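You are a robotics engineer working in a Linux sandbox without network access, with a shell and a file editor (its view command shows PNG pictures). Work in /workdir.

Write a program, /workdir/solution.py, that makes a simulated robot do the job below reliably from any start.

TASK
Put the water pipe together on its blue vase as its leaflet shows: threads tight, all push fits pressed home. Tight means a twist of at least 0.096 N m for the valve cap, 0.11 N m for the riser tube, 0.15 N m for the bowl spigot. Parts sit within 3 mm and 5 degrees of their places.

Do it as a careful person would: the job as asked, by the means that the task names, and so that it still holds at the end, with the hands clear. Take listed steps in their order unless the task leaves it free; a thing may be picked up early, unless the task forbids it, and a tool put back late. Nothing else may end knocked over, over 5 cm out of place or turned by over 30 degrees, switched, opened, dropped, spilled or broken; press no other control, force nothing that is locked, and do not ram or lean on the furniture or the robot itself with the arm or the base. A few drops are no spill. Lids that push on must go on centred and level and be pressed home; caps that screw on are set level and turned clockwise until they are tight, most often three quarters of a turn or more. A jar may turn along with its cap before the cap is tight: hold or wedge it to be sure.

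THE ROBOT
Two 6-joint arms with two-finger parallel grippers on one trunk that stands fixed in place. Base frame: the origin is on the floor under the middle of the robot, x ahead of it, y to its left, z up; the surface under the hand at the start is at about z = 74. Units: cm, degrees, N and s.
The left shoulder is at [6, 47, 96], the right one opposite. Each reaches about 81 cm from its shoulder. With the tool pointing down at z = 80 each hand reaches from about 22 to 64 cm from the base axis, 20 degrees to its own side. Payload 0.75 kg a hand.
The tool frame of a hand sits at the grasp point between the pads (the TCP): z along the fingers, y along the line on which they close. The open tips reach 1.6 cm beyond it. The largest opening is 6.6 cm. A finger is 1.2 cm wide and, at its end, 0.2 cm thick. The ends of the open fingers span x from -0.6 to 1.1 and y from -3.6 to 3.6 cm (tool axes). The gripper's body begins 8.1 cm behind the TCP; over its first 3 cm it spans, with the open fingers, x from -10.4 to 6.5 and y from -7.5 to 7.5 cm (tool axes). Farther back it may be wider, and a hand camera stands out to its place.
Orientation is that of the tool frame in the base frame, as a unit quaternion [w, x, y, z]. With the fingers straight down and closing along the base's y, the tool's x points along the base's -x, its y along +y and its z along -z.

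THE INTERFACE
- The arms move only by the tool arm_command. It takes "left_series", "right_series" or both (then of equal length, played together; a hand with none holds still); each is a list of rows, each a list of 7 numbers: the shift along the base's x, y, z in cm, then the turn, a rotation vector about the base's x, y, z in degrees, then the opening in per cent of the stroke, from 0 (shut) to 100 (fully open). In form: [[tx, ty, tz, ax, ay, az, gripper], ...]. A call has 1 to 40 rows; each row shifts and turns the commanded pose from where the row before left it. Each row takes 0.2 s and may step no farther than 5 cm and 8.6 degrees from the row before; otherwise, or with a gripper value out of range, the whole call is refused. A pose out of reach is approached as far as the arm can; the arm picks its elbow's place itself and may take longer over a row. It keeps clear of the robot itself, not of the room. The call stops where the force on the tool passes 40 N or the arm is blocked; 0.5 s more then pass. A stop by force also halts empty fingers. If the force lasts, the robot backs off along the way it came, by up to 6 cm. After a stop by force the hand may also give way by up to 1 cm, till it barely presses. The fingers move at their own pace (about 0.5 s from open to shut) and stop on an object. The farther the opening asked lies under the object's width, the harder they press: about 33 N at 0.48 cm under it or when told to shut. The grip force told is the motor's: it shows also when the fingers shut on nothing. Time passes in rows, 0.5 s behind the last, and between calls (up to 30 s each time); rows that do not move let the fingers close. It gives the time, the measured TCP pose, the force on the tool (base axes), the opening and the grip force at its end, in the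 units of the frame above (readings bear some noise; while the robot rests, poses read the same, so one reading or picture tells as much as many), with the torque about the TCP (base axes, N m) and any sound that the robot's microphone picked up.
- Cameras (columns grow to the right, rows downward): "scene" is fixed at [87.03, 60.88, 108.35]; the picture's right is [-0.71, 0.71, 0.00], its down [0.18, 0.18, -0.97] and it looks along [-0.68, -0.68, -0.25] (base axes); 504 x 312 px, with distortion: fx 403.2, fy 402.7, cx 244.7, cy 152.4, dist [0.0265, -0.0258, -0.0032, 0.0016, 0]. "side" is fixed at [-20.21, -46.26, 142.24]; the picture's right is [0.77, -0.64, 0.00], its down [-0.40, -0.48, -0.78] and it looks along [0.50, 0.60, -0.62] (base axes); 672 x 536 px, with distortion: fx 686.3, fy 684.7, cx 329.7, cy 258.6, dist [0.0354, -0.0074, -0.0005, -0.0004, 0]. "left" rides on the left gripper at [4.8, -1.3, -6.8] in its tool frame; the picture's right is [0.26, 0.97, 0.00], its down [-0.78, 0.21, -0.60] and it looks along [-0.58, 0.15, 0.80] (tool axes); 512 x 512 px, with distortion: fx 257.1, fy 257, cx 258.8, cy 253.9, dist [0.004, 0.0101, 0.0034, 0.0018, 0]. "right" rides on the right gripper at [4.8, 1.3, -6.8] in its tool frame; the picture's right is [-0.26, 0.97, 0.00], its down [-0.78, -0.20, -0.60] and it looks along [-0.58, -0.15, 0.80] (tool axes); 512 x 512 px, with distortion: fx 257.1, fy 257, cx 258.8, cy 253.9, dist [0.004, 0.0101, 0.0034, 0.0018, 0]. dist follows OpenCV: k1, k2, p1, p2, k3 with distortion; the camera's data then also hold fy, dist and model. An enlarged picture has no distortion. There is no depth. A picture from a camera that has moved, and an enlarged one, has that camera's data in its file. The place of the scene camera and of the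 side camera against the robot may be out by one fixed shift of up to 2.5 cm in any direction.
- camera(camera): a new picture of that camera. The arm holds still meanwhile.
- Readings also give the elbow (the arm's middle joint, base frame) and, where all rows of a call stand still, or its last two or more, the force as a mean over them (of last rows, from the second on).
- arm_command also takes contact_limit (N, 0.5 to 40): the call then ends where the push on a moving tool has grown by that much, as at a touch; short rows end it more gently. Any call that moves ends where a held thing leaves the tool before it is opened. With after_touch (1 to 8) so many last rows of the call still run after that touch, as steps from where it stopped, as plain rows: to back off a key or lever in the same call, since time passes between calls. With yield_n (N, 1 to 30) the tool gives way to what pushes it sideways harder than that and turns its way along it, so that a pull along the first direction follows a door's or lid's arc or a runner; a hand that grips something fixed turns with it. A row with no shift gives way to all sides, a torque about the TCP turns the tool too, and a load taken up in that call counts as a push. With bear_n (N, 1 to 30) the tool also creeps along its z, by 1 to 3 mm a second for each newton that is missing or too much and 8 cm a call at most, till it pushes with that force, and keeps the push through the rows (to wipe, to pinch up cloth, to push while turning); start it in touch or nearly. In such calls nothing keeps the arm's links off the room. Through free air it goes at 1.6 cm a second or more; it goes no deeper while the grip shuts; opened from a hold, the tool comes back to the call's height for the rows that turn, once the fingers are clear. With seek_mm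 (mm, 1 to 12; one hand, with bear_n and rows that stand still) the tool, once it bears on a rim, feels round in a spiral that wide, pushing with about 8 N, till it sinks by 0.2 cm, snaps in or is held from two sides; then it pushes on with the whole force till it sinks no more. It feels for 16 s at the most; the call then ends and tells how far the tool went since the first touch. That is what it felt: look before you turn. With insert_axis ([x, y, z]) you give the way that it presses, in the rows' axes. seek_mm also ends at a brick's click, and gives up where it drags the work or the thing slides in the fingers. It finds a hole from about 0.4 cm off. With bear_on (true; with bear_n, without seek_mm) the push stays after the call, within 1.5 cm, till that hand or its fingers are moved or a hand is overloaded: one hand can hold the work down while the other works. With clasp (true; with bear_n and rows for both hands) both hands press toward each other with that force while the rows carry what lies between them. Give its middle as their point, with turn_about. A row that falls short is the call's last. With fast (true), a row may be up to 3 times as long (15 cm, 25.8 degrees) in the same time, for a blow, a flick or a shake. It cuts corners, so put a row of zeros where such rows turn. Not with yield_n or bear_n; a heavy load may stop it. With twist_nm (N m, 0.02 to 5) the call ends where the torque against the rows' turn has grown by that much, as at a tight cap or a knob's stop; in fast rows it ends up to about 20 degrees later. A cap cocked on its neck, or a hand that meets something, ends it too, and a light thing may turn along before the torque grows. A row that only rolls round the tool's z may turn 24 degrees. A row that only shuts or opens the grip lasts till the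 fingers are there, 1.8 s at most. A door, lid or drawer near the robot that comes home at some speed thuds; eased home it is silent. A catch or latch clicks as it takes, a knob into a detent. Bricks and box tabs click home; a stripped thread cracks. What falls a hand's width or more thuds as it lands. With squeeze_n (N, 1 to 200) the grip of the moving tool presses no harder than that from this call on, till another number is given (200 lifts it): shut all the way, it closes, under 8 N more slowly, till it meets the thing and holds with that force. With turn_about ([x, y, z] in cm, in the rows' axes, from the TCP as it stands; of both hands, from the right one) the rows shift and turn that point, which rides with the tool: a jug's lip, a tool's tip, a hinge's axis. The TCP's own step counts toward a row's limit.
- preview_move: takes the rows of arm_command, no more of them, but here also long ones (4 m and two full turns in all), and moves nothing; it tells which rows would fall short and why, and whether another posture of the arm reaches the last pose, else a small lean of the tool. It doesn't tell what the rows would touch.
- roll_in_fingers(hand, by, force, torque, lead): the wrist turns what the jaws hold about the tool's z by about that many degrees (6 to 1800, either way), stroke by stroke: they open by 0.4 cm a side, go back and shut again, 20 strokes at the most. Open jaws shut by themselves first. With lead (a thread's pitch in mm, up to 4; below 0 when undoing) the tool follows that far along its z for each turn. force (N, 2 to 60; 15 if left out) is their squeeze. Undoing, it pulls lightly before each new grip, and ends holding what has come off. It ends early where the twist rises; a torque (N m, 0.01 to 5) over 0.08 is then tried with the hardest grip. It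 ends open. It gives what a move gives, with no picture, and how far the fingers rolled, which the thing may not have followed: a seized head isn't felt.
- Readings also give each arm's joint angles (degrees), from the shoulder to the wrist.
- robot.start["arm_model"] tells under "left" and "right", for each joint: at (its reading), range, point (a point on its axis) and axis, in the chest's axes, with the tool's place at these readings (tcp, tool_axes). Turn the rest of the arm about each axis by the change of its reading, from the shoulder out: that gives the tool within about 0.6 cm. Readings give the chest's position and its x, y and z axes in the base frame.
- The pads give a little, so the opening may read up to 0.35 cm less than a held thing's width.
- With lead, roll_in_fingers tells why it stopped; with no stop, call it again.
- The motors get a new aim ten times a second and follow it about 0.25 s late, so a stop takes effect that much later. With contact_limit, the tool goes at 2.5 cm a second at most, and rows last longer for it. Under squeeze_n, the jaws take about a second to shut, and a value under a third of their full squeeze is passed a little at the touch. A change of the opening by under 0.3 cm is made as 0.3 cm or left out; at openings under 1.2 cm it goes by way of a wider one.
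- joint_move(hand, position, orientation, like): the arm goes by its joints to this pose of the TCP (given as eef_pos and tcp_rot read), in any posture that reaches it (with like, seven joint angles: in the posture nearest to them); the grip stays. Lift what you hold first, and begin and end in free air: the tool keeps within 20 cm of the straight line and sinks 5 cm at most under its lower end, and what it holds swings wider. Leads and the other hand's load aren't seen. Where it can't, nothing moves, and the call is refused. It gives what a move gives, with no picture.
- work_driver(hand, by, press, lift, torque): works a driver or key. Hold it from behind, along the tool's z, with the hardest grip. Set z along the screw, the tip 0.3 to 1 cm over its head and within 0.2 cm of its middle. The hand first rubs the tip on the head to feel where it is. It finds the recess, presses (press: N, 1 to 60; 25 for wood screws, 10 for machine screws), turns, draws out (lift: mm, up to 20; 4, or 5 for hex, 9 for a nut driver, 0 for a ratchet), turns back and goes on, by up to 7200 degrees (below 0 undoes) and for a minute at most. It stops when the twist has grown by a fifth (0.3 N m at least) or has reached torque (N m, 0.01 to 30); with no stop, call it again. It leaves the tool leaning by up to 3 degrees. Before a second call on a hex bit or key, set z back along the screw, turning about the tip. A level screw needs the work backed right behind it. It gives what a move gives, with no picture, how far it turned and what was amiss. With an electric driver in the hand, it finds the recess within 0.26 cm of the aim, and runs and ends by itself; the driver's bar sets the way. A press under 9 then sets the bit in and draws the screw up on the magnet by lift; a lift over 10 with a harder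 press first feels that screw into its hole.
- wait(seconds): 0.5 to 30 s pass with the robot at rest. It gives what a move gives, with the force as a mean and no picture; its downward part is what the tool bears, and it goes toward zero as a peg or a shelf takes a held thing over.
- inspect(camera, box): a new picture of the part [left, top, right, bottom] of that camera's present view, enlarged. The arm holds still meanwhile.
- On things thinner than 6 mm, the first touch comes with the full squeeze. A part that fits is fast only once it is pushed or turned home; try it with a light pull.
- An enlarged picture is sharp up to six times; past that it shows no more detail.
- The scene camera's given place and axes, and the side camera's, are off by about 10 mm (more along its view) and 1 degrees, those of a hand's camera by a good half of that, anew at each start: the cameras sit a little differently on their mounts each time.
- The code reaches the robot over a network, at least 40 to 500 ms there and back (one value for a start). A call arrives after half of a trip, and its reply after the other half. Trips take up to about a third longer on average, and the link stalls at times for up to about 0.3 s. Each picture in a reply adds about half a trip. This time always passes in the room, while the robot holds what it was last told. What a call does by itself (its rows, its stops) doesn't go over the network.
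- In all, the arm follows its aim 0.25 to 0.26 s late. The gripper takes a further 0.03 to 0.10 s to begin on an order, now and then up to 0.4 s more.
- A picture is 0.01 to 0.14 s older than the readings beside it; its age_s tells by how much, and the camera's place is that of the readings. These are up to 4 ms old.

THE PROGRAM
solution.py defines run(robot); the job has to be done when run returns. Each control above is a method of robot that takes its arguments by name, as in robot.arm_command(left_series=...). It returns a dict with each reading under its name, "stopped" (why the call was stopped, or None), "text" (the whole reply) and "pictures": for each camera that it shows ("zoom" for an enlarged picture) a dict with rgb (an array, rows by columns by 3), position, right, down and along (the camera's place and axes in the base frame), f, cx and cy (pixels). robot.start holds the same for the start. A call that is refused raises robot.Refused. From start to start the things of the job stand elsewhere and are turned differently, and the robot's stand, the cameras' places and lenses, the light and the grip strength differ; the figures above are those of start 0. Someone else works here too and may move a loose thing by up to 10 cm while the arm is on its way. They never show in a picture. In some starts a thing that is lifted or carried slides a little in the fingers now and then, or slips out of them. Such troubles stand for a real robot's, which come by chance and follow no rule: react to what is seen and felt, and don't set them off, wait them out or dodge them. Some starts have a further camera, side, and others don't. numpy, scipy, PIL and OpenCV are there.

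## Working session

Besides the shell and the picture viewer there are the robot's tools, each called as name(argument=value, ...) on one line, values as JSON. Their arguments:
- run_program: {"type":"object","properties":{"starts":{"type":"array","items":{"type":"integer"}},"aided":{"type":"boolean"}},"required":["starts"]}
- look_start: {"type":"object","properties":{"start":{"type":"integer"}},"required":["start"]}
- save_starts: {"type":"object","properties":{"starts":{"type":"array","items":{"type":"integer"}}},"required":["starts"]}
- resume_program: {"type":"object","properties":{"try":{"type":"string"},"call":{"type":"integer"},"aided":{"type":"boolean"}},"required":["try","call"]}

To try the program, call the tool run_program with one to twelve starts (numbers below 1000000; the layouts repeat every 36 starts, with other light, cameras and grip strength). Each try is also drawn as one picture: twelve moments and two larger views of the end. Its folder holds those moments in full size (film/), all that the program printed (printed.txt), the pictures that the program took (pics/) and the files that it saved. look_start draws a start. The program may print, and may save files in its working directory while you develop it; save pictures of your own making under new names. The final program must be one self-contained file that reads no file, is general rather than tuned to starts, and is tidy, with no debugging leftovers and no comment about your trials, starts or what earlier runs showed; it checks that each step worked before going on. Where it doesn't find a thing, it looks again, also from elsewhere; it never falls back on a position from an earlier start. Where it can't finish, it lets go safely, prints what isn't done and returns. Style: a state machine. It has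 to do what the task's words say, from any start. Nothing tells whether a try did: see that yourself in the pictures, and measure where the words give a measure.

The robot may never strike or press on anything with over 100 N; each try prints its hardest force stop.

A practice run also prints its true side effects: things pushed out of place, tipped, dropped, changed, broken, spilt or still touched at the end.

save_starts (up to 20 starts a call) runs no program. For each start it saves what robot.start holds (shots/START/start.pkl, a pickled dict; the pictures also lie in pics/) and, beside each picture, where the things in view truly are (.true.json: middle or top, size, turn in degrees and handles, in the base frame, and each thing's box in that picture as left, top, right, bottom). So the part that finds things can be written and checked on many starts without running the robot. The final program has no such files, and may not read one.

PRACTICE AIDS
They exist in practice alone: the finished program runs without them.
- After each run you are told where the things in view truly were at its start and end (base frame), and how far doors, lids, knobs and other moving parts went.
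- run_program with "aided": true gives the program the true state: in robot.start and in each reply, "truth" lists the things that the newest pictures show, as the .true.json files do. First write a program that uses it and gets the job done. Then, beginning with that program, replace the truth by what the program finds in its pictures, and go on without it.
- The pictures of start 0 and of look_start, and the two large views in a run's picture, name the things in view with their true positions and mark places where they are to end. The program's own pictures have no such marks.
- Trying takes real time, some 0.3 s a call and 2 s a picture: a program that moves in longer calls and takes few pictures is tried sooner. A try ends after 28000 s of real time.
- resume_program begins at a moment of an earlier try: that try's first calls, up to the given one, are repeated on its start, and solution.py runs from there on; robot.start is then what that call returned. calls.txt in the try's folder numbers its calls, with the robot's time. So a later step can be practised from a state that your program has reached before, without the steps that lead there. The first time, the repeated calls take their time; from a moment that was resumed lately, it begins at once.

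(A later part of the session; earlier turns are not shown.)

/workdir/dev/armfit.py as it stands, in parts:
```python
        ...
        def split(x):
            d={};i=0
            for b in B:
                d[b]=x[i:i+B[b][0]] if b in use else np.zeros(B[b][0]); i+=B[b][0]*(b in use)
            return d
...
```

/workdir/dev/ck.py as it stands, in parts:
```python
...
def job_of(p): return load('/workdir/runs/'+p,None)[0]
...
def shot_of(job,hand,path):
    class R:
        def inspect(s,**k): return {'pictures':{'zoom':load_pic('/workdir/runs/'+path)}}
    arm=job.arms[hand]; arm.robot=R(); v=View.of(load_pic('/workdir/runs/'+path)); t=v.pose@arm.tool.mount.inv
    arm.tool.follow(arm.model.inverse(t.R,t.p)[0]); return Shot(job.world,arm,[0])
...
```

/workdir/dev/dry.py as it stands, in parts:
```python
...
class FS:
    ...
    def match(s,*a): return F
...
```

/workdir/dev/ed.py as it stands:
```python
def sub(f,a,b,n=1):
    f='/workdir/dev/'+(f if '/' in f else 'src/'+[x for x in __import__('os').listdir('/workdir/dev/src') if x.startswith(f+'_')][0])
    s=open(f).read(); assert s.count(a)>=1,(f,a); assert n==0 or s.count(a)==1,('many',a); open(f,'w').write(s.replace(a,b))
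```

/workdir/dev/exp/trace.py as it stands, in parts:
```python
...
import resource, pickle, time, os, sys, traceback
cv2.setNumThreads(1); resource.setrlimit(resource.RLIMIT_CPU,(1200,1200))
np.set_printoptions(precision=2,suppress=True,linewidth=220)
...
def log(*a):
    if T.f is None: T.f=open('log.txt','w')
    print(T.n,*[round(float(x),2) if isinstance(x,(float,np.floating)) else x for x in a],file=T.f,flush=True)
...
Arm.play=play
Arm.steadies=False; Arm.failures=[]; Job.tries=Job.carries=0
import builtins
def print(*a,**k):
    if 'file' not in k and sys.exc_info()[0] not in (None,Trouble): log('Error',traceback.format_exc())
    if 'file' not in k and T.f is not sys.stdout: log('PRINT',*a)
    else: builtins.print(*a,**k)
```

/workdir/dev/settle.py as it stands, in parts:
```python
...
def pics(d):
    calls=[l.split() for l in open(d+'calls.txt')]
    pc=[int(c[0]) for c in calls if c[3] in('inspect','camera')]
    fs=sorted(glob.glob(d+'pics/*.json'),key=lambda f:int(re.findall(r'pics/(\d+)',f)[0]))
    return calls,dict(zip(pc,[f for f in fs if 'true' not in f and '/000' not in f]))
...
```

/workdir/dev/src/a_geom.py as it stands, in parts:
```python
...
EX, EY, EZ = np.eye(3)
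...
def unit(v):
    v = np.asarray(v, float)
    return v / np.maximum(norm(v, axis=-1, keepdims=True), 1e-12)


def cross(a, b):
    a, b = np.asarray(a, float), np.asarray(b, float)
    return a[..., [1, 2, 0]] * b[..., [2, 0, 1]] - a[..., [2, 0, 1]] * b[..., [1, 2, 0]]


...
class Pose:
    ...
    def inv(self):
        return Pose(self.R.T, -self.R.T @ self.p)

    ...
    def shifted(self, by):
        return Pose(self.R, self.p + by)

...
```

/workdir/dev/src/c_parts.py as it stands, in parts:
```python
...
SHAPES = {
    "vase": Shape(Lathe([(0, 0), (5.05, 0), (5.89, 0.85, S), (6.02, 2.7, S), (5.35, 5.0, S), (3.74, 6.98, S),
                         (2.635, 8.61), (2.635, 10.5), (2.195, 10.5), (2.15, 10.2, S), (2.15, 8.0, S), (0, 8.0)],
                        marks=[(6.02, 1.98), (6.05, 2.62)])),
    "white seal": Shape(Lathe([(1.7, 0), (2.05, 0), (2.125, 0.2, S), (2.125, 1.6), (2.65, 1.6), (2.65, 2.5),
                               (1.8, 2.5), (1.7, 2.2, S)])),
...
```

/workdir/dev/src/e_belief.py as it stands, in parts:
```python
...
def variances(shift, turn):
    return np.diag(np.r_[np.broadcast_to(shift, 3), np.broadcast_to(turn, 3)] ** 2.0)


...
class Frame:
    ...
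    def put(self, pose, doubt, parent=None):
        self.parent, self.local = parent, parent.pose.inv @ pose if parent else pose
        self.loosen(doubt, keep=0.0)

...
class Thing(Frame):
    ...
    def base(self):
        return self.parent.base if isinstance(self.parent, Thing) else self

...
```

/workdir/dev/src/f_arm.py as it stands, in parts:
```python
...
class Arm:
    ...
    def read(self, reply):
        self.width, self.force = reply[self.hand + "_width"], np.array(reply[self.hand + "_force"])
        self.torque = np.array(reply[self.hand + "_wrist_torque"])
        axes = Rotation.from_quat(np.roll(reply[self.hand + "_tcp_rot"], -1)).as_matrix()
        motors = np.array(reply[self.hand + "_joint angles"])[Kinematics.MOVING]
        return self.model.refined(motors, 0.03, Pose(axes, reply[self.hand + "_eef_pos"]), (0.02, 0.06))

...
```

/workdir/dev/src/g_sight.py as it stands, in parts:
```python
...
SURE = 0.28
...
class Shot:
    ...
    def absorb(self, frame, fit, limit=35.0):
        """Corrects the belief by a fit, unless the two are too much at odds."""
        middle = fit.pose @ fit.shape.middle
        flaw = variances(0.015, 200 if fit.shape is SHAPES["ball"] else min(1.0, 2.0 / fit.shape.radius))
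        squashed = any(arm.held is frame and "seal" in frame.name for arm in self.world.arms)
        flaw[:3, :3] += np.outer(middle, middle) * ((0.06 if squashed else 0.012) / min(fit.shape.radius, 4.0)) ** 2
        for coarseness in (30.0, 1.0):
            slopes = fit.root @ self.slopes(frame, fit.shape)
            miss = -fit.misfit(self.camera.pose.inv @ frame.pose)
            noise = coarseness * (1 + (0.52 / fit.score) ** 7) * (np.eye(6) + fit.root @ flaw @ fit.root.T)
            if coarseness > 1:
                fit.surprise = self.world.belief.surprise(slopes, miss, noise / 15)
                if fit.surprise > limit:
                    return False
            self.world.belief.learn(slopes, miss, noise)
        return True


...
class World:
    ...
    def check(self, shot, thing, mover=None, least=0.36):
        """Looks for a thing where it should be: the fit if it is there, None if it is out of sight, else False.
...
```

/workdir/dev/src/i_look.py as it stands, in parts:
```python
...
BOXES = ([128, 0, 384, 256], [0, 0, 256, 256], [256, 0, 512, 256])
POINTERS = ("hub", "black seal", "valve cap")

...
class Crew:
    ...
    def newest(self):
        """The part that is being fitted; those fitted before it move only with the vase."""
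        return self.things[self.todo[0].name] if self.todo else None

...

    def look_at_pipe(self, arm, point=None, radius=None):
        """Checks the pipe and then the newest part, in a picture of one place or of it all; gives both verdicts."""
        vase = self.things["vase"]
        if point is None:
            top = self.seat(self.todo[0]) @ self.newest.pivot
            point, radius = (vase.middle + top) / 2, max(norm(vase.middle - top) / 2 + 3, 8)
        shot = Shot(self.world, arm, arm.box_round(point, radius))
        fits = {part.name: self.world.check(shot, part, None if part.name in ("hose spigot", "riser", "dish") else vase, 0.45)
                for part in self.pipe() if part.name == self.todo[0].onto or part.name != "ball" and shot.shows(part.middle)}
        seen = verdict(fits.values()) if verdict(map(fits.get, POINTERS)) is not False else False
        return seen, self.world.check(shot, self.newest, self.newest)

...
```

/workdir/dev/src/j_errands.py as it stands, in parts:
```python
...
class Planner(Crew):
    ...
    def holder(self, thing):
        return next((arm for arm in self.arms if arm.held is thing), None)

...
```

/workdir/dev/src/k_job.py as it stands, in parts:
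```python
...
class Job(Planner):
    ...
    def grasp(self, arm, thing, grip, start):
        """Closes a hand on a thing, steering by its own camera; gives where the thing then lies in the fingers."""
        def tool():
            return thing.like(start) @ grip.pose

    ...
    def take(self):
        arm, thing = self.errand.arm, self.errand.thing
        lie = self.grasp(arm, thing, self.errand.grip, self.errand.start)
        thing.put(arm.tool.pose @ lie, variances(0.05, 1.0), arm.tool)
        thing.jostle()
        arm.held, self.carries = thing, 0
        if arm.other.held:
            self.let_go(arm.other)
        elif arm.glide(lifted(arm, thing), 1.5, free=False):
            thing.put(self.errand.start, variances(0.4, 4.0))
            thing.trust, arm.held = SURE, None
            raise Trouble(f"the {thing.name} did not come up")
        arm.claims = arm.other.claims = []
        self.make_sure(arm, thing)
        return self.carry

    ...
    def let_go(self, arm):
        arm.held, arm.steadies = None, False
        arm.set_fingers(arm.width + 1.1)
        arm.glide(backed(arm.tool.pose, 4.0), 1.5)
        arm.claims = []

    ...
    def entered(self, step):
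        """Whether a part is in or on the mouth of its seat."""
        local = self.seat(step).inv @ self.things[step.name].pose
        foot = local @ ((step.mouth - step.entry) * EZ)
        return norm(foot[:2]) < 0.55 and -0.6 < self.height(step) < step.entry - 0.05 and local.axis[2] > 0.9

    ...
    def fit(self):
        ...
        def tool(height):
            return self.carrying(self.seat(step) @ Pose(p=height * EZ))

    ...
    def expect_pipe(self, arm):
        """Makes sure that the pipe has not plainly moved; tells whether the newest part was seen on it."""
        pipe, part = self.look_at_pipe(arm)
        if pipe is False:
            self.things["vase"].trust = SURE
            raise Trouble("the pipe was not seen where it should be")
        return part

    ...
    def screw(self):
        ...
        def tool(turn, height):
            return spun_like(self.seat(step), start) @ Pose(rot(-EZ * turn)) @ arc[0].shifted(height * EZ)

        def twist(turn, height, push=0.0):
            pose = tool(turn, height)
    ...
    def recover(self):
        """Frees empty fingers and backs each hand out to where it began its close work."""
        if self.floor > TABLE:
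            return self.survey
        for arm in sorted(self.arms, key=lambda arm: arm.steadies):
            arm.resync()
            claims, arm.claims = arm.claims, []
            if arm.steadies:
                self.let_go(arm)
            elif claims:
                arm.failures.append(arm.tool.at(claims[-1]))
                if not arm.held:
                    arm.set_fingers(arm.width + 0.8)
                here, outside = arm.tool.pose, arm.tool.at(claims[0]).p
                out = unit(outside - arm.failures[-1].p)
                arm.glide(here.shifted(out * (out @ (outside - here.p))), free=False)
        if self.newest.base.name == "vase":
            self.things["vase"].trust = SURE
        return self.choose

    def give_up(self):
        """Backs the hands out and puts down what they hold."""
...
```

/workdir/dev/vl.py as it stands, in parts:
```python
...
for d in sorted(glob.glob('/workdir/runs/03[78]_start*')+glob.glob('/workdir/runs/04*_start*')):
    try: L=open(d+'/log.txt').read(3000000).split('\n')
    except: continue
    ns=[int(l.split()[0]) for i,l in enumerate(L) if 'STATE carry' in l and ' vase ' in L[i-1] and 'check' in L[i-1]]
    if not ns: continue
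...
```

View /tmp/t.png

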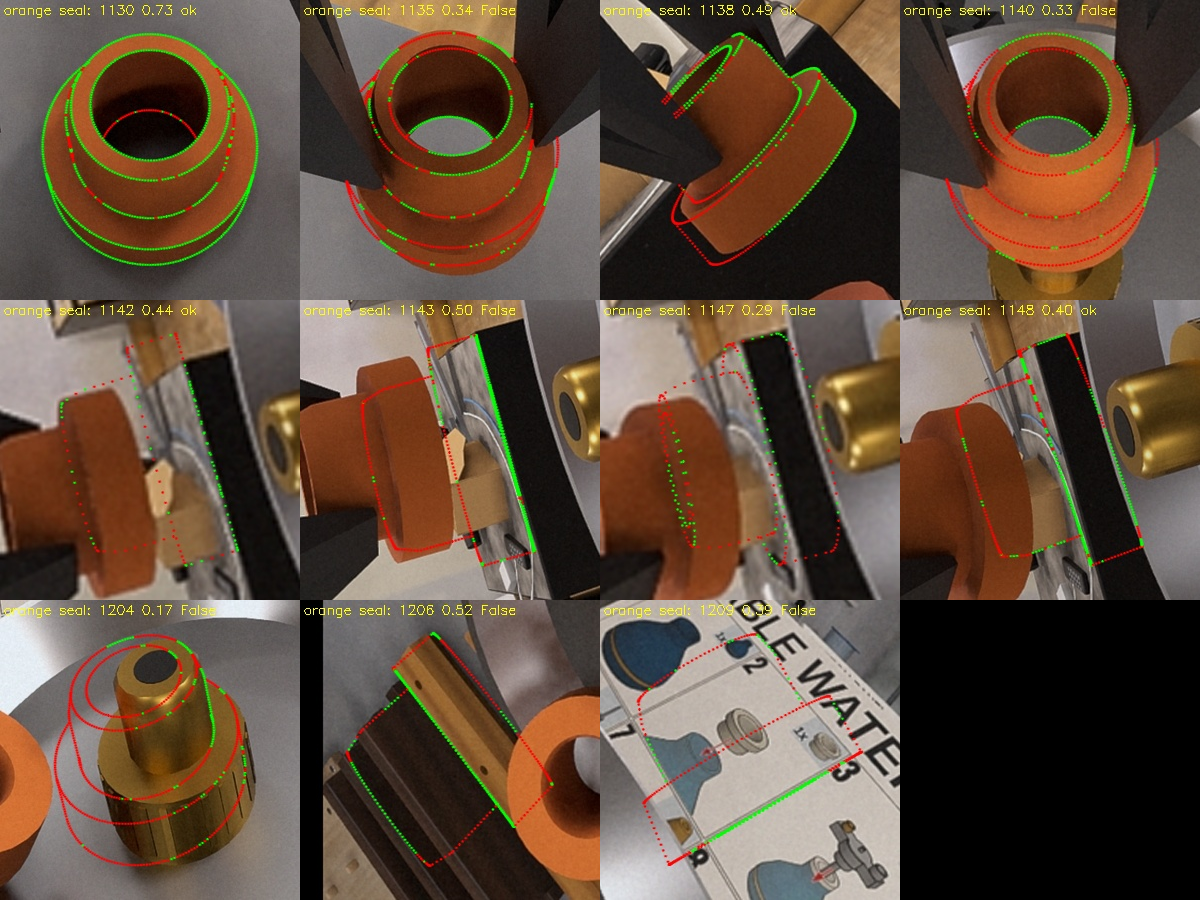

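```bash
cd /workdir/dev; cat src/b_shapes.py; cat src/e_belief.py | sed -n 1,110p; cat ck.py
```

```text
# ---------------------------------------------------------------- solids that the cameras look for

SOFT = "soft"


class Lathe:
    """A solid of revolution about z. The profile (r, z) runs out along the foot, up the side and back in.

    A corner given as (r, z, SOFT) shows no line of its own; marks are further rings that do show one.
    """

    def __init__(self, profile, at=(0, 0), marks=()):
        self.profile = np.array([corner[:2] for corner in profile], float)
        self.at = np.array([at[0], at[1], 0.0])
        self.marks = np.array(marks, float).reshape(-1, 2)
        self.a, self.b = self.profile, np.roll(self.profile, -1, 0)
        along = unit(self.b - self.a)
        self.normal = along[:, ::-1] * [1, -1]
        self.before = np.roll(self.normal, 1, 0)
        self.sharp = np.array([len(corner) == 2 for corner in profile])
        i, share = spread(np.full(len(profile), 24))
        self.corners = revolve(self.profile[i], share * 2 * math.pi) + self.at

    def edges(self, eye, step):
        """Points on rims and flanks: place, tangent, outward direction, and whether they lie on an outline."""
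        eye = eye - self.at
        rho, facing = math.hypot(eye[0], eye[1]) + 1e-9, math.atan2(eye[1], eye[0])
        rings = np.vstack([self.a, self.marks])
        outward = np.tile([[0.7, 0.7]], (len(self.marks), 1))
        first, second = np.vstack([self.before, outward]), np.vstack([self.normal, outward])
        sharp = np.r_[self.sharp, np.ones(len(self.marks), bool)]
        i, share = spread(2 * math.pi * rings[:, 0] / step)
        phi = share * 2 * math.pi
        sight = np.stack([rho * np.cos(phi) - rings[i, 0], eye[2] - rings[i, 1]], 1)
        front, also = (first[i] * sight).sum(1) > 0, (second[i] * sight).sum(1) > 0
        keep = (front != also) | (sharp[i] & front)
        i, phi, outline = i[keep], phi[keep] + facing, (front != also)[keep]
        rims = (revolve(rings[i], phi), np.stack([-np.sin(phi), np.cos(phi), 0 * phi], 1),
                revolve(unit(first[i] + second[i]), phi), outline)
        cosine = (self.a[:, 0] - self.normal[:, 1] * (eye[2] - self.a[:, 1]) / np.maximum(self.normal[:, 0], 1e-6)) / rho
        length = norm(self.b - self.a, axis=1) * ((self.normal[:, 0] > 0.02) & (abs(cosine) < 1))
        i, share = spread(length / step)
        phi = facing + np.r_[np.arccos(cosine[i]), -np.arccos(cosine[i])]
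        i, share = np.r_[i, i], np.r_[share, share][:, None]
        flanks = (revolve(self.a[i] + (self.b - self.a)[i] * share, phi), revolve(unit(self.b - self.a)[i], phi),
                  revolve(self.normal[i], phi), np.ones(len(i), bool))
        place, tangent, out, outline = (np.concatenate(pair) for pair in zip(rims, flanks))
        return place + self.at, tangent, out, outline

    def hides(self, points, eye):
        p = points - self.at
        d = eye - points
        nr, nz = self.normal.T
        u = (self.normal * self.a).sum(1) - p[:, 2:] * nz
        v = -d[:, 2:] * nz
        dd, pd, pp = ((x[:, :2] * y[:, :2]).sum(1)[:, None] for x, y in ((d, d), (p, d), (p, p)))
        A, B, C = nr ** 2 * dd - v * v, nr ** 2 * pd - u * v, nr ** 2 * pp - u * u
        A = np.where(abs(A) < 1e-12, 1e-12, A)
        root = np.sqrt(np.maximum(B * B - A * C, 0))
        hit = np.zeros(len(p), bool)
        run = self.b - self.a
        for t in ((-B - root) / A, (-B + root) / A):
            r = np.sqrt(np.maximum(pp + t * (2 * pd + t * dd), 0)) - self.a[:, 0]
            z = p[:, 2:] + t * d[:, 2:] - self.a[:, 1]
            s = r * run[:, 0] + z * run[:, 1]
            hit |= ((t > 0) & (t < 1) & (s > 0) & (s < (run ** 2).sum(1)) & (abs(r * nr + z * nz) < 1e-4)).any(1)
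        return hit

    def surface(self, step):
        i, share = spread(norm(self.b - self.a, axis=1) / step + 0.5)
        rings = self.a[i] + (self.b - self.a)[i] * share[:, None]
        j, share = spread(2 * math.pi * rings[:, 0] / step)
        return revolve(rings[j], share * 2 * math.pi) + self.at, revolve(self.normal[i][j], share * 2 * math.pi)


class Hull:
    """A convex solid, given by its corners."""

    def __init__(self, corners, crease=50.0):
        hull = ConvexHull(np.array(corners, float))
        self.corners, self.triangles = hull.points, hull.points[hull.simplices]
        self.normals = hull.equations[:, :3]
        self.planes = np.unique(hull.equations.round(6), axis=0)
        rows = [(*hull.points[np.delete(hull.simplices[f], k)], self.normals[f], self.normals[g])
                for f, beside in enumerate(hull.neighbors) for k, g in enumerate(beside)
                if g > f and self.normals[f] @ self.normals[g] < 0.9999]
        self.a, self.b, self.first, self.second = np.array(rows).transpose(1, 0, 2)
        self.sharp = (self.first * self.second).sum(1) < math.cos(math.radians(crease))

    def edges(self, eye, step):
        front, also = ((eye - self.a) * self.first).sum(1) > 0, ((eye - self.a) * self.second).sum(1) > 0
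        i, share = spread(norm(self.b - self.a, axis=1) / step * ((front != also) | (self.sharp & front)))
        run = (self.b - self.a)[i]
        return self.a[i] + run * share[:, None], unit(run), unit(self.first + self.second)[i], (front != also)[i]

    def hides(self, points, eye):
        here = points @ self.planes[:, :3].T + self.planes[:, 3]
        change = here - (self.planes[:, :3] @ eye + self.planes[:, 3])
        t = here / np.where(abs(change) < 1e-9, 1e-9, change)
        return np.where(change > -1e-9, t, 0).max(1, initial=0) < np.where(change <= -1e-9, t, 1).min(1, initial=1)

    def surface(self, step):
        points, normals = [], []
        for (a, b, c), normal in zip(self.triangles, self.normals):
            n = int(1.5 * max(norm(b - a), norm(c - a), norm(c - b)) / step) + 1
            i, j = np.triu_indices(n + 1)
            points.append(a + np.outer(i, b - a) / n + np.outer(j - i, c - a) / n)
            normals.append(np.tile(normal, (len(i), 1)))
        points = np.vstack(points)
        keep = np.unique(np.round(points / step) @ [1e6, 1e3, 1], return_index=True)[1]
        return points[keep], np.vstack(normals)[keep]


def spread(counts):
    """For items cut into about these many pieces: each piece's item, and the share of the item at its middle."""
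    counts = np.round(counts).astype(int)
    i = np.repeat(np.arange(len(counts)), counts)
    return i, (np.arange(len(i)) - (np.cumsum(counts) - counts)[i] + 0.5) / counts[i]


def revolve(rz, phi):
    return np.stack([rz[:, 0] * np.cos(phi), rz[:, 0] * np.sin(phi), rz[:, 1]], 1)


def block(x, y, z, bevel=0.0):
    corners = np.array(list(itertools.product(x, y, z)), float)
    inward = np.sign(corners.mean(0) - corners) * bevel
    return Hull(np.vstack([corners + inward * (1 - axis) for axis in np.eye(3)]) if bevel else corners)


def peg(radius, z, at=(0, 0)):
    return Lathe([(0, z[0]), (radius, z[0]), (radius, z[1]), (0, z[1])], at)


class Shape:
    """A rigid thing made of solids."""

    def __init__(self, *solids):
        self.solids = solids
        self.round = len(solids) == 1 and isinstance(solids[0], Lathe)
        self.samples, self.corners = {}, np.vstack([solid.corners for solid in solids])
        self.height = self.corners[:, 2].max()
        self.middle = EZ * (self.corners[:, 2].min() + self.height) / 2
        self.radius = norm(self.corners - self.middle, axis=1).max()

    def edges(self, eye, step):
        found = [np.concatenate(x) for x in zip(*(solid.edges(eye, step) for solid in self.solids))]
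        seen = ~self.hides(found[0] + 0.02 * found[2], eye)
        return [x[seen] for x in found]

    def hides(self, points, eye):
        return np.any([solid.hides(points, eye) for solid in self.solids], 0)

    def surface(self, step):
        if step not in self.samples:
            self.samples[step] = [np.concatenate(x) for x in zip(*(solid.surface(step) for solid in self.solids))]
        return self.samples[step]

    def facing(self, eye):
        """Points on the side that an eye sees."""
        points, normals = self.surface(max(0.25, round(self.radius / 9, 1)))
        points = (points + 0.02 * normals)[(unit(eye - points) * normals).sum(1) > 0.3]
        return points[~self.hides(points, eye)]


# ---------------------------------------------------------------- where things are believed to be

def variances(shift, turn):
    return np.diag(np.r_[np.broadcast_to(shift, 3), np.broadcast_to(turn, 3)] ** 2.0)


def twice(R):
    return np.kron(np.eye(2), R)


class Belief:
    """The joint uncertainty of the arms' errors and of every thing's pose: an extended Kalman filter."""

    def __init__(self):
        self.doubt, self.members = np.zeros((0, 0)), []

    def enrol(self, member, doubt):
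        index = slice(len(self.doubt), len(self.doubt) + len(doubt))
        self.doubt = np.pad(self.doubt, (0, len(doubt)))
        self.members.append(member)
        self.loosen(index, doubt)
        return index

    def loosen(self, index, doubt, keep=1.0):
        self.doubt[index] *= keep
        self.doubt[:, index] *= keep
        self.doubt[index, index] += doubt

    def surprise(self, slopes, miss, noise):
        return float(miss @ np.linalg.solve(slopes @ self.doubt @ slopes.T + noise, miss))

    def learn(self, slopes, miss, noise):
        link = slopes @ self.doubt
        gain = np.linalg.solve(link @ slopes.T + noise, link).T
        self.doubt -= gain @ link
        self.doubt = (self.doubt + self.doubt.T) / 2
        change = gain @ miss
        for member in self.members:
            member.correct(change[member.index])


class Frame:
    """An uncertain pose that rides on a parent frame, or on the room."""

    def __init__(self, belief, parent, local, doubt, pivot=np.zeros(3)):
        self.belief, self.parent, self.local, self.pivot = belief, parent, local, pivot
        self.index = belief.enrol(self, doubt)

    @property
    def pose(self):
        return self.parent.pose @ self.local if self.parent else self.local

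    def correct(self, change):
        self.local = nudged(self.local, change, self.pivot)

    def slopes(self, point):
        """How a point on this frame shifts, and how the frame turns, with each unknown."""
        slopes = self.parent.slopes(point) if self.parent else np.zeros((6, len(self.belief.doubt)))
        axes = self.parent.pose.R if self.parent else np.eye(3)
        own = twice(axes)
        own[:3, 3:] = np.radians(cross(axes.T, point - self.pose @ self.pivot)).T
        slopes[:, self.index] += own
        return slopes

    def put(self, pose, doubt, parent=None):
        self.parent, self.local = parent, parent.pose.inv @ pose if parent else pose
        self.loosen(doubt, keep=0.0)

    def loosen(self, doubt, keep=1.0):
        self.belief.loosen(self.index, doubt, keep)


class Thing(Frame):
    def __init__(self, belief, name):
        self.name, self.shape = name, SHAPES[name]
        self.trust, self.sightings = 0.0, []
        super().__init__(belief, None, Pose(), variances(5, 20), self.shape.middle)

    @property
    def known(self):
        return bool(self.trust > 0 and self.base.trust > 0)

    @property
    def middle(self):
        return self.pose @ self.pivot

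    @property
    def base(self):
        return self.parent.base if isinstance(self.parent, Thing) else self

    def like(self, pose):
        """The thing's pose; that of a round one is turned about its axis to be like another."""
        return spun_like(self.pose, pose) if self.shape.round else self.pose

    def jostle(self, share=1.0):
        """Allows for a shift of the thing: on the table or in its seat, or sliding and pivoting between fingers."""
        if isinstance(self.parent, Tool):
            self.loosen_about(PINCH, share ** 2 * variances([0.25, 0.08, 0.25], [7, 8, 4]))
        elif self.name == "vase":
            self.loosen(share ** 2 * variances([0.4, 0.4, 0.01], [0.05, 0.05, 5.0]))
        else:
            self.loosen(share ** 2 * variances(0.4, 5.0))

    def loosen_about(self, point, doubt):
        lever = np.eye(6)
        lever[:3, 3:] = np.radians(cross(np.eye(3), self.local @ self.pivot - point)).T
        self.loosen(lever @ doubt @ lever.T)

import glob,os,sys,time
os.environ.setdefault('OPENBLAS_NUM_THREADS','1')
for _f in sorted(glob.glob('/workdir/dev/src/*.py'))+['/workdir/dev/exp/trace.py']: exec(compile(open(_f).read(),_f,'exec'))
T.f=sys.stdout
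def job_of(p): return load('/workdir/runs/'+p,None)[0]
import json
def load_pic(path):
    p=json.load(open(path[:-4]+'.json')); p={k:(np.array(v) if isinstance(v,list) else v) for k,v in p.items()}
    p['rgb']=cv2.imread(path)[...,::-1].copy(); return p
def shot_of(job,hand,path):
    class R:
        def inspect(s,**k): return {'pictures':{'zoom':load_pic('/workdir/runs/'+path)}}
    arm=job.arms[hand]; arm.robot=R(); v=View.of(load_pic('/workdir/runs/'+path)); t=v.pose@arm.tool.mount.inv
    arm.tool.follow(arm.model.inverse(t.R,t.p)[0]); return Shot(job.world,arm,[0])
def draw(view,shape,pose,im=None,col=(0,255,0),blockers=()):
    if im is None: im=view.rgb.copy()
    for u,v in Outline(view,shape,pose,blockers,5).uv: cv2.circle(im,(int(u*16),int(v*16)),12,col,-1,cv2.LINE_AA,4)
    return im
```

```bash
cd /workdir/dev; cat settle.py | head -30; cat > q_tmp.py <<'E'
from ck import *
from settle import pics
class Squashed(Shape):
    def __init__(self, plain, S):
        super().__init__(*plain.solids); self.plain,self.S,self.back=plain,S,np.linalg.inv(S)
    def edges(self, eye, step):
        place,tangent,out,outline=self.plain.edges(self.back@eye,step)
        return place@self.S, unit(tangent@self.S), out, outline
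    def hides(self, points, eye): return self.plain.hides(points@self.back, self.back@eye)
import re
def trial(run,name):
    d='/workdir/runs/'+run; P=pics(d)
    L=open(d+'/log.txt').read().split('\n')
    n=[int(l.split()[0]) for l in L if 'STATE carry '+name in l][0]
    job=job_of(f'{run}/ck_{n:04d}_carry.pkl'); th=job.things[name]; arm=job.holder(th)
    if not arm: return
    own=[int(l.split()[0]) for l in L if re.match(r'\d+ +check %s %s'%(arm.hand[0],name),l) and n-6<=int(l.split()[0])<=n][-1]
    shot=shot_of(job,job.arms.index(arm),P[own].replace('/workdir/runs/',''))
    y=unit(th.local.R[1]*[1,1,0]); x=cross(EZ,y); res=[]
    for sy in (1,.95,.92,.89,.86,.83):
        for sx in (1,1.03,1.06,1.09,1.12):
            sh=Squashed(SHAPES[name],np.eye(3)+(sy-1)*np.outer(y,y)+(sx-1)*np.outer(x,x)); th.shape=sh
            f=shot.match(th,sh); res.append((round(f.score,2),sy,sx))
    print(run,name,arm.width,round(arm.width/job.errand.grip.width,3),'plain',res[0][0],sorted(res)[::-1][:4],flush=True)
for s in (152,144,146,147,149,151):
    for name in ('orange seal','black seal'):
        try: trial(f'044_start{s}',name)
        except Exception as e: print(s,name,repr(e))
E
timeout 500 python3 q_tmp.py
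```

```text
import json,glob,re,sys,numpy as np,cv2,pickle
np.set_printoptions(precision=2,suppress=True,linewidth=200)
def pics(d):
    calls=[l.split() for l in open(d+'calls.txt')]
    pc=[int(c[0]) for c in calls if c[3] in('inspect','camera')]
    fs=sorted(glob.glob(d+'pics/*.json'),key=lambda f:int(re.findall(r'pics/(\d+)',f)[0]))
    return calls,dict(zip(pc,[f for f in fs if 'true' not in f and '/000' not in f]))
if __name__=='__main__':
  for run in sys.argv[1:]:
    d=f'../runs/{run}/'; calls,P=pics(d); out=[]
    for n in P:
        if n+1 in P and n-1 not in P and n>3:
            a,b=(json.load(open(P[k])) for k in(n,n+1))
            if np.linalg.norm(np.subtract(a['position'],b['position']))>2 or 'zoom' not in P[n] or 'zoom' not in P[n+1]: continue
            A,B=(cv2.imread(P[k][:-4]+'png',0).astype(np.float32) for k in(n,n+1))
            if a['f']>b['f']: continue
            s=a['f']/b['f']; M=np.array([[s,0,a['cx']-s*b['cx']],[0,s,a['cy']-s*b['cy']]])
            W=cv2.warpAffine(A,M,B.shape[::-1],flags=cv2.WARP_INVERSE_MAP|cv2.INTER_CUBIC)
            if (W==0).mean()>.3: continue
            (dx,dy),q=cv2.phaseCorrelate(W,B,cv2.createHanningWindow(B.shape[::-1],cv2.CV_32F))
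            da=np.subtract(b['along'],a['along']); rd=-np.degrees([da@a['right'],da@a['down']])
            out.append((n,float(calls[n-2][1])-float(calls[n-3][1]),a['age_s'],*np.degrees([dx/b['f'],dy/b['f']]),*rd,q))
    out=np.array(out); e=np.linalg.norm(out[:,3:5]-out[:,5:7],axis=1)
    print(run,len(out),'median',np.median(e)); print(out[np.argsort(-e)[:8]])
0 Error Traceback (most recent call last):
  File "/workdir/dev/q_tmp.py", line 27, in <module>
    try: trial(f'044_start{s}',name)
         ~~~~~^^^^^^^^^^^^^^^^^^^^^^
  File "/workdir/dev/q_tmp.py", line 12, in trial
    d='/workdir/runs/'+run; P=pics(d)
                              ~~~~^^^
  File "/workdir/dev/settle.py", line 4, in pics
    calls=[l.split() for l in open(d+'calls.txt')]
                              ~~~~^^^^^^^^^^^^^^^
FileNotFoundError: [Errno 2] No such file or directory: '/workdir/runs/044_start152calls.txt'

152 orange seal FileNotFoundError(2, 'No such file or directory')
0 Error Traceback (most recent call last):
  File "/workdir/dev/q_tmp.py", line 27, in <module>
    try: trial(f'044_start{s}',name)
         ~~~~~^^^^^^^^^^^^^^^^^^^^^^
  File "/workdir/dev/q_tmp.py", line 12, in trial
    d='/workdir/runs/'+run; P=pics(d)
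                              ~~~~^^^
  File "/workdir/dev/settle.py", line 4, in pics
    calls=[l.split() for l in open(d+'calls.txt')]
                              ~~~~^^^^^^^^^^^^^^^
FileNotFoundError: [Errno 2] No such file or directory: '/workdir/runs/044_start152calls.txt'

152 black seal FileNotFoundError(2, 'No such file or directory')
0 Error Traceback (most recent call last):
  File "/workdir/dev/q_tmp.py", line 27, in <module>
    try: trial(f'044_start{s}',name)
         ~~~~~^^^^^^^^^^^^^^^^^^^^^^
  File "/workdir/dev/q_tmp.py", line 12, in trial
    d='/workdir/runs/'+run; P=pics(d)
                              ~~~~^^^
  File "/workdir/dev/settle.py", line 4, in pics
    calls=[l.split() for l in open(d+'calls.txt')]
                              ~~~~^^^^^^^^^^^^^^^
FileNotFoundError: [Errno 2] No such file or directory: '/workdir/runs/044_start144calls.txt'

144 orange seal FileNotFoundError(2, 'No such file or directory')
0 Error Traceback (most recent call last):
  File "/workdir/dev/q_tmp.py", line 27, in <module>
    try: trial(f'044_start{s}',name)
         ~~~~~^^^^^^^^^^^^^^^^^^^^^^
  File "/workdir/dev/q_tmp.py", line 12, in trial
    d='/workdir/runs/'+run; P=pics(d)
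                              ~~~~^^^
  File "/workdir/dev/settle.py", line 4, in pics
    calls=[l.split() for l in open(d+'calls.txt')]
                              ~~~~^^^^^^^^^^^^^^^
FileNotFoundError: [Errno 2] No such file or directory: '/workdir/runs/044_start144calls.txt'

144 black seal FileNotFoundError(2, 'No such file or directory')
0 Error Traceback (most recent call last):
  File "/workdir/dev/q_tmp.py", line 27, in <module>
    try: trial(f'044_start{s}',name)
         ~~~~~^^^^^^^^^^^^^^^^^^^^^^
  File "/workdir/dev/q_tmp.py", line 12, in trial
    d='/workdir/runs/'+run; P=pics(d)
                              ~~~~^^^
  File "/workdir/dev/settle.py", line 4, in pics
    calls=[l.split() for l in open(d+'calls.txt')]
                              ~~~~^^^^^^^^^^^^^^^
FileNotFoundError: [Errno 2] No such file or directory: '/workdir/runs/044_start146calls.txt'

146 orange seal FileNotFoundError(2, 'No such file or directory')
0 Error Traceback (most recent call last):
  File "/workdir/dev/q_tmp.py", line 27, in <module>
    try: trial(f'044_start{s}',name)
         ~~~~~^^^^^^^^^^^^^^^^^^^^^^
  File "/workdir/dev/q_tmp.py", line 12, in trial
    d='/workdir/runs/'+run; P=pics(d)
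                              ~~~~^^^
  File "/workdir/dev/settle.py", line 4, in pics
    calls=[l.split() for l in open(d+'calls.txt')]
                              ~~~~^^^^^^^^^^^^^^^
FileNotFoundError: [Errno 2] No such file or directory: '/workdir/runs/044_start146calls.txt'

146 black seal FileNotFoundError(2, 'No such file or directory')
0 Error Traceback (most recent call last):
  File "/workdir/dev/q_tmp.py", line 27, in <module>
    try: trial(f'044_start{s}',name)
         ~~~~~^^^^^^^^^^^^^^^^^^^^^^
  File "/workdir/dev/q_tmp.py", line 12, in trial
    d='/workdir/runs/'+run; P=pics(d)
                              ~~~~^^^
  File "/workdir/dev/settle.py", line 4, in pics
    calls=[l.split() for l in open(d+'calls.txt')]
                              ~~~~^^^^^^^^^^^^^^^
FileNotFoundError: [Errno 2] No such file or directory: '/workdir/runs/044_start147calls.txt'

147 orange seal FileNotFoundError(2, 'No such file or directory')
0 Error Traceback (most recent call last):
  File "/workdir/dev/q_tmp.py", line 27, in <module>
    try: trial(f'044_start{s}',name)
         ~~~~~^^^^^^^^^^^^^^^^^^^^^^
  File "/workdir/dev/q_tmp.py", line 12, in trial
    d='/workdir/runs/'+run; P=pics(d)
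                              ~~~~^^^
  File "/workdir/dev/settle.py", line 4, in pics
    calls=[l.split() for l in open(d+'calls.txt')]
                              ~~~~^^^^^^^^^^^^^^^
FileNotFoundError: [Errno 2] No such file or directory: '/workdir/runs/044_start147calls.txt'

147 black seal FileNotFoundError(2, 'No such file or directory')
0 Error Traceback (most recent call last):
  File "/workdir/dev/q_tmp.py", line 27, in <module>
    try: trial(f'044_start{s}',name)
         ~~~~~^^^^^^^^^^^^^^^^^^^^^^
  File "/workdir/dev/q_tmp.py", line 12, in trial
    d='/workdir/runs/'+run; P=pics(d)
                              ~~~~^^^
  File "/workdir/dev/settle.py", line 4, in pics
    calls=[l.split() for l in open(d+'calls.txt')]
                              ~~~~^^^^^^^^^^^^^^^
FileNotFoundError: [Errno 2] No such file or directory: '/workdir/runs/044_start149calls.txt'

149 orange seal FileNotFoundError(2, 'No such file or directory')
0 Error Traceback (most recent call last):
  File "/workdir/dev/q_tmp.py", line 27, in <module>
    try: trial(f'044_start{s}',name)
         ~~~~~^^^^^^^^^^^^^^^^^^^^^^
  File "/workdir/dev/q_tmp.py", line 12, in trial
    d='/workdir/runs/'+run; P=pics(d)
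                              ~~~~^^^
  File "/workdir/dev/settle.py", line 4, in pics
    calls=[l.split() for l in open(d+'calls.txt')]
                              ~~~~^^^^^^^^^^^^^^^
FileNotFoundError: [Errno 2] No such file or directory: '/workdir/runs/044_start149calls.txt'

149 black seal FileNotFoundError(2, 'No such file or directory')
0 Error Traceback (most recent call last):
  File "/workdir/dev/q_tmp.py", line 27, in <module>
    try: trial(f'044_start{s}',name)
         ~~~~~^^^^^^^^^^^^^^^^^^^^^^
  File "/workdir/dev/q_tmp.py", line 12, in trial
    d='/workdir/runs/'+run; P=pics(d)
                              ~~~~^^^
  File "/workdir/dev/settle.py", line 4, in pics
    calls=[l.split() for l in open(d+'calls.txt')]
                              ~~~~^^^^^^^^^^^^^^^
FileNotFoundError: [Errno 2] No such file or directory: '/workdir/runs/044_start151calls.txt'

151 orange seal FileNotFoundError(2, 'No such file or directory')
0 Error Traceback (most recent call last):
  File "/workdir/dev/q_tmp.py", line 27, in <module>
    try: trial(f'044_start{s}',name)
         ~~~~~^^^^^^^^^^^^^^^^^^^^^^
  File "/workdir/dev/q_tmp.py", line 12, in trial
    d='/workdir/runs/'+run; P=pics(d)
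                              ~~~~^^^
  File "/workdir/dev/settle.py", line 4, in pics
    calls=[l.split() for l in open(d+'calls.txt')]
                              ~~~~^^^^^^^^^^^^^^^
FileNotFoundError: [Errno 2] No such file or directory: '/workdir/runs/044_start151calls.txt'

151 black seal FileNotFoundError(2, 'No such file or directory')
```

```bash
cd /workdir/dev; sed -i "s|P=pics(d)|P={k:v[:-4]+'png' for k,v in pics(d+'/')[1].items()}|; s|        except Exception as e: print(s,name,repr(e))|        except Exception as e: builtins.print(s,name,repr(e))|" q_tmp.py; timeout 500 python3 q_tmp.py 2>&1 | tail -14
```

```text
152 orange seal AttributeError("'Arm' object has no attribute 'cast'")
152 black seal AttributeError("'Arm' object has no attribute 'cast'")
144 orange seal AttributeError("'Arm' object has no attribute 'cast'")
144 black seal AttributeError("'Arm' object has no attribute 'cast'")
146 orange seal AttributeError("'Arm' object has no attribute 'cast'")
146 black seal AttributeError("'Arm' object has no attribute 'cast'")
147 orange seal AttributeError("'Arm' object has no attribute 'cast'")
147 black seal AttributeError("'Arm' object has no attribute 'cast'")
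149 orange seal AttributeError("'Arm' object has no attribute 'cast'")
149 black seal AttributeError("'Arm' object has no attribute 'cast'")
151 orange seal AttributeError("'Arm' object has no attribute 'cast'")
151 black seal AttributeError("'Arm' object has no attribute 'cast'")
```

```bash
cd /workdir/dev; sed -i "s|^Arm.steadies=False;|Arm.cast=np.ones(3,np.float32); Arm.steadies=False;|; s|RLIMIT_CPU,(1200,1200)|RLIMIT_CPU,(2500,2500)|" exp/trace.py; timeout 550 python3 q_tmp.py 2>&1 | tail -14
```

```text
044_start152 orange seal 2.07 0.881 plain 0.34 [(0.75, 0.95, 1.09), (0.75, 0.89, 1), (0.73, 0.92, 1.03), (0.7, 0.92, 1.06)]
044_start152 black seal 2.14 0.93 plain 0.56 [(0.7, 1, 1.03), (0.68, 1, 1.06), (0.62, 0.95, 1), (0.61, 1, 1.09)]
044_start144 orange seal 2.16 0.919 plain 0.44 [(0.74, 0.95, 1.03), (0.74, 0.92, 1), (0.72, 1, 1.09), (0.71, 1, 1.06)]
044_start144 black seal 2.16 0.939 plain 0.57 [(0.82, 0.95, 1), (0.81, 0.95, 1.03), (0.79, 0.95, 1.06), (0.75, 0.95, 1.09)]
044_start146 orange seal 2.18 0.928 plain 0.43 [(0.83, 0.95, 1.03), (0.82, 1, 1.12), (0.81, 0.92, 1), (0.76, 1, 1.09)]
044_start146 black seal 2.18 0.948 plain 0.51 [(0.71, 0.95, 1), (0.69, 1, 1.09), (0.69, 1, 1.06), (0.61, 1, 1.12)]
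044_start147 orange seal 2.06 0.877 plain 0.37 [(0.81, 0.95, 1.09), (0.81, 0.92, 1.03), (0.8, 0.89, 1), (0.79, 0.92, 1.06)]
044_start147 black seal 2.03 0.883 plain 0.34 [(0.72, 0.92, 1.03), (0.7, 0.95, 1.09), (0.7, 0.95, 1.06), (0.68, 0.89, 1)]
044_start149 orange seal 2.15 0.915 plain 0.54 [(0.82, 0.95, 1.03), (0.82, 0.95, 1), (0.81, 1, 1.12), (0.74, 1, 1.09)]
044_start149 black seal 2.15 0.935 plain 0.53 [(0.73, 0.95, 1), (0.7, 1, 1.12), (0.7, 0.95, 1.03), (0.66, 0.95, 1.06)]
044_start151 orange seal 2.05 0.872 plain 0.38 [(0.8, 1, 1.12), (0.8, 0.95, 1.06), (0.79, 0.92, 1.03), (0.77, 0.89, 1)]
044_start151 black seal 2.15 0.935 plain 0.61 [(0.78, 1, 1.12), (0.77, 0.95, 1), (0.75, 1, 1.09), (0.72, 0.95, 1.03)]
```

```bash
cd /workdir/dev; cat ed.py; cat > /tmp/e.py <<'E'
from ed import sub
sub('b','''        return points[~self.hides(points, eye)]
''','''        return points[~self.hides(points, eye)]


class Squashed(Shape):
    """A soft thing that is narrowed, along one direction, to a share of its width."""

    def __init__(self, plain, along, share):
        super().__init__(*plain.solids)
        self.plain, self.strain = plain, np.eye(3) - (1 - share) * np.outer(along, along)
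        self.relief = np.linalg.inv(self.strain)

    def edges(self, eye, step):
        place, tangent, out, outline = self.plain.edges(eye @ self.relief, step)
        return place @ self.strain, unit(tangent @ self.strain), out, outline

    def hides(self, points, eye):
        return self.plain.hides(points @ self.relief, eye @ self.relief)
''')
sub('e','''    def like(self, pose):''','''    def put(self, pose, doubt, parent=None):
        super().put(pose, doubt, parent)
        self.shape = SHAPES[self.name]

    def like(self, pose):''')
sub('g','''        squashed = any(arm.held is frame and "seal" in frame.name for arm in self.world.arms)
        flaw[:3, :3] += np.outer(middle, middle) * ((0.06 if squashed else 0.012) / min(fit.shape.radius, 4.0)) ** 2
''','''        squashed = any(arm.held is frame and "seal" in frame.name for arm in self.world.arms)
        flaw[:3, :3] += np.outer(middle, middle) * ((0.04 if squashed else 0.012) / min(fit.shape.radius, 4.0)) ** 2
''')
sub('k','''        lie = self.grasp(arm, thing, self.errand.grip, self.errand.start)
        thing.put(arm.tool.pose @ lie, variances(0.05, 1.0), arm.tool)
''','''        lie = self.grasp(arm, thing, self.errand.grip, self.errand.start)
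        if thing is self.newest and thing.base.name == "vase" and self.entered(self.todo[0]):
            self.let_go(arm)  # From close by it has proved to be in its seat, where it may be fast already.
            return self.choose
        thing.put(arm.tool.pose @ lie, variances(0.05, 1.0), arm.tool)
        if self.errand.grip.closing:
            thing.shape = Squashed(thing.shape, lie.R[1], arm.width / self.errand.grip.width)
''')
sub('i','''    def look_at_pipe(self, arm, point=None, radius=None):
        """Checks the pipe and then the newest part, in a picture of one place or of it all; gives both verdicts."""
''','''    def look_at_pipe(self, arm, point=None, radius=None, astray=True):
        """Checks the pipe and then the newest part, which may be astray, in one picture; gives both verdicts."""
''')
sub('i','''        return seen, self.world.check(shot, self.newest, self.newest)''','''        return seen, self.world.check(shot, self.newest, self.newest if astray else None)''')
sub('k','''        pipe, part = self.look_at_pipe(arm)
        if pipe is False:''','''        pipe, part = self.look_at_pipe(arm, astray=self.newest.base.name != "vase")
        if pipe is False:''')
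sub('k','''@ arc[0].shifted(height * EZ)

        def twist''','''@ arc[0].shifted(max(height, 0) * EZ)

        def twist''')
sub('k','''        if self.newest.base.name == "vase":
            self.things["vase"].trust = SURE
        return self.choose''','''        if self.newest.base.name == "vase":
            self.things["vase"].trust = SURE
            if not self.entered(self.todo[0]):
                self.newest.trust = SURE
        return self.choose''')
E
python3 -c "exec(open('/tmp/e.py').read())"; sed -n 75,200p src/h_plan.py; grep -n "closing" src/*.py | cut -c1-150
```

```text
def sub(f,a,b,n=1):
    f='/workdir/dev/'+(f if '/' in f else 'src/'+[x for x in __import__('os').listdir('/workdir/dev/src') if x.startswith(f+'_')][0])
    s=open(f).read(); assert s.count(a)>=1,(f,a); assert n==0 or s.count(a)==1,('many',a); open(f,'w').write(s.replace(a,b))

    def holds(self, width):
        """Whether fingers that came to rest this far apart have the part as planned."""
        return abs(width - (self.closing or self.width - 0.15)) < 0.5 if self.width else width > 0.3

    @classmethod
    def on(cls, R, play, x, z, width, slope=0, squash=None):
        R = rot(EY * slope) @ R
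        grip = cls(Pose(R, [x, 0, z] - R @ PINCH), width, play, width - squash if squash else 0.0)
        if z == 0:
            grip.pose, grip.low = on_tiptoe(R, 0.13 + 0.2 * abs(R[2, 0])), True
        return grip

    def at(self, pose):
        return Grip(pose @ self.pose, self.width, self.opening - self.width)

    def gap(self, body):
        """The least gap to the part's own points as the hand comes in and the fingers begin to close."""
        stages = [(back, hand_balls(self.opening)) for back in (0, 0.7, 1.5, 3)] + [(0, hand_balls(self.width + 0.7))]
        return min((body.query(backed(self.pose, back) @ balls[:, :3])[0] - balls[:, 3]).min() for back, balls in stages)


@functools.lru_cache(None)
def grips(name, play):
    """The grips on a part, each ranked by its place and by the play that the open fingers leave."""
    body, found = cKDTree(SHAPES[name].surface(0.15)[0]), []
    for rank, hold in enumerate(HOLDS[name]):
        spins = range(0, 360, 30) if name == "hub" else (90, -90) if hold[0] else (0,)
        for spin, tilt in itertools.product(spins, range(-168, 181, 12 if play == AMPLE else 6)):
            grip = Grip.on(tool_axes(spin, tilt), play, *hold)
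            if grip.gap(body) > 0.21:
                grip.rank = rank * (0.3 if name == "hub" else 1.5) + 5 * (AMPLE - play)
                found.append(grip)
    return found


def bite(points, normals, tool):
    """How surely (1 at best) the pads would hold a surface if they closed at about this pose, and how far apart."""
    (x, y, z), facing = (tool.inv @ points).T, normals @ tool.R[:, 1]
    squares, widths = [], []
    for aside, deeper in ((0, 0), (0.3, 0), (-0.3, 0), (0, 0.25), (0, -0.25)):
        between = (abs(x - PINCH[0] - aside) < 0.45) & (abs(z - TIP + 0.55 - deeper) < 0.5) & (abs(y) < Arm.STROKE / 2)
        if between.sum() < 6:
            return 0.0, 0.0
        low, high = y[between].min(), y[between].max()
        squares.append(min(facing[between & (y > high - 0.1)].max(), -facing[between & (y < low + 0.1)].min()))
        widths.append(high - low)
    return min(squares) - np.ptp(widths) / 3, widths[0]


def alike(name, pose, every):
    """The poses that are the same to a thing as this one; for one that stands, at every so many degrees."""
    if not SHAPES[name].round:
        return [pose]
    plain = Pose(rot(EZ * heading(pose.axis)) @ rot(EY * angle(pose.axis, EZ)), pose.p)
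    if abs(pose.axis[2]) > 0.7:
        return [plain @ Pose(rot(EZ * spin)) for spin in range(0, 360, every)]
    return [plain @ Pose(rot(EZ * (side + spin))) for side in (0, 180) for spin in (-45, -36, *range(-30, 31, 5), 36, 45)]


def backed(tool, distance):
    return tool.shifted(-distance * tool.axis)


# ---------------------------------------------------------------- planning postures and routes

@functools.lru_cache(60)
def hand_balls(width):
    """Balls (x, y, z, radius) that cover the hand at this opening."""
    half = [(x, width / 2 + 0.08 + 0.27 * h, TIP - h, 0.08 + 0.17 * h) for h in (0.1, 0.6, 1.2, 2.0, 3.0, 4.2)
            for x in np.linspace(-0.1 - 0.25 * h, 0.76 + 0.08 * h, 3)]
    half += [(x, width / 2 + 1.5, z, 1.15) for x in (-1.7, 0, 1.7) for z in (-4.4, -6.2)]
    half += [(x, y, -8.5, 2.0) for x in (-1.1, 1.1) for y in (1.2, 3.7, 6.2)]
    half += [(4.9, 1.1, -7.5, 2.3), (-4.3, 1.0, -9.3, 1.7), (-5.5, 0.5, -12, 3.2), (-8.2, 0.5, -12, 3.2)]
    return np.vstack([half, np.multiply(half, [1, -1, 1, 1]), [(0, 0, z, 4.0) for z in (-12.5, -16, -19.5)]])


def arm_balls(tool, q, balls):
    """The middles and radii of the balls round the hand and the forearm, for a stack of postures."""
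    R, tcp, elbow, wrist, _ = tool.model.chain(q)
    forearm = elbow[:, None] + (wrist - elbow)[:, None] * np.linspace(0.2, 0.9, 7)[:, None]
    middles = np.concatenate([balls[:, :3] @ R.transpose(0, 2, 1) + tcp[:, None], forearm], 1)
    return tool.base.local @ middles, np.r_[balls[:, 3], np.full(7, 3.8)]


def cloud(name, pose):
    shape = SHAPES[name]
    return pose @ shape.surface(0.4 if shape.radius < 15 else 1.2)[0]


class Space:
    """The room that an arm has among the things and the furniture."""

    def __init__(self, world, arm, floor, reserved, unless):
        self.world, self.arm, self.tool, self.floor = world, arm, arm.tool, floor
        things = [thing for thing in world.things.values() if thing.known or thing.base.name == "vase" and thing.sightings]
        points = [cloud(thing.name, thing.pose) for thing in things if thing not in (*unless, arm.held)]
        self.tree = cKDTree(np.vstack([*points, *reserved, np.zeros((1, 3))]), balanced_tree=False)
        self.clutter = world.chart.away(world.chart.clutter())

    def balls(self):
        """The balls round the hand as it is now, and round what it holds."""
        hand = hand_balls(round(max(self.arm.width, self.arm.opening), 1))
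        if not self.arm.held:
            return hand
        load = self.arm.held.local @ self.arm.held.shape.surface(1.0)[0]
        return np.vstack([hand, np.c_[load, np.full(len(load), 0.2)]])

    def gaps(self, q, balls):
        """For each posture, the least gap between the arm and the room."""
        points, radii = arm_balls(self.tool, q, balls)
        z = points[..., 2]
        things = np.minimum(self.tree.query(points, distance_upper_bound=6.5)[0], 6.5)
        as_read = arm_balls(self.tool, q - self.tool.errors[0], balls)[0]
        trunk = norm(np.maximum((self.tool.base.local.inv @ as_read)[:, :, None] * [1, self.tool.model.side, 1] - TRUNK, 0),
                     axis=-1).min(-1)
        clutter = np.hypot(self.world.chart.read(self.clutter, points), np.maximum(z - TABLE - CLUTTER, 0))
        floor = z - self.floor - radii
        return np.min([things - radii, trunk - radii, floor + 0.5, 4 * floor - 0.3, np.maximum(clutter - radii, 0.25)], (0, 2))

    def apart(self, q, balls):
        """For each posture, the least gap to the other arm, where it is and where it is about to be."""
        other = self.arm.other
        theirs, sizes = arm_balls(other.tool, np.array([other.tool.q, *other.claims]), hand_balls(round(other.width)))
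        points, radii = arm_balls(self.tool, q, balls)
        distance, nearest = cKDTree(theirs.reshape(-1, 3)).query(points, 3)
src/h_plan.py:73:    def __init__(self, pose, width, play, closing=0.0):
src/h_plan.py:74:        self.pose, self.width, self.opening, self.closing = pose, width, min(width + play, Arm.STROKE), closing
src/h_plan.py:78:        return abs(width - (self.closing or self.width - 0.15)) < 0.5 if self.width else width > 0.3
src/j_errands.py:202:                if nip.grip.closing:
src/k_job.py:142:        arm.set_fingers(grip.closing)
src/k_job.py:147:                arm.set_fingers(grip.closing)
src/k_job.py:160:        if self.errand.grip.closing:
src/k_job.py:179:        start, rise = arm.tool.pose, (0.5 if self.errand.grip.closing else 2) * HOVER * EZ
```

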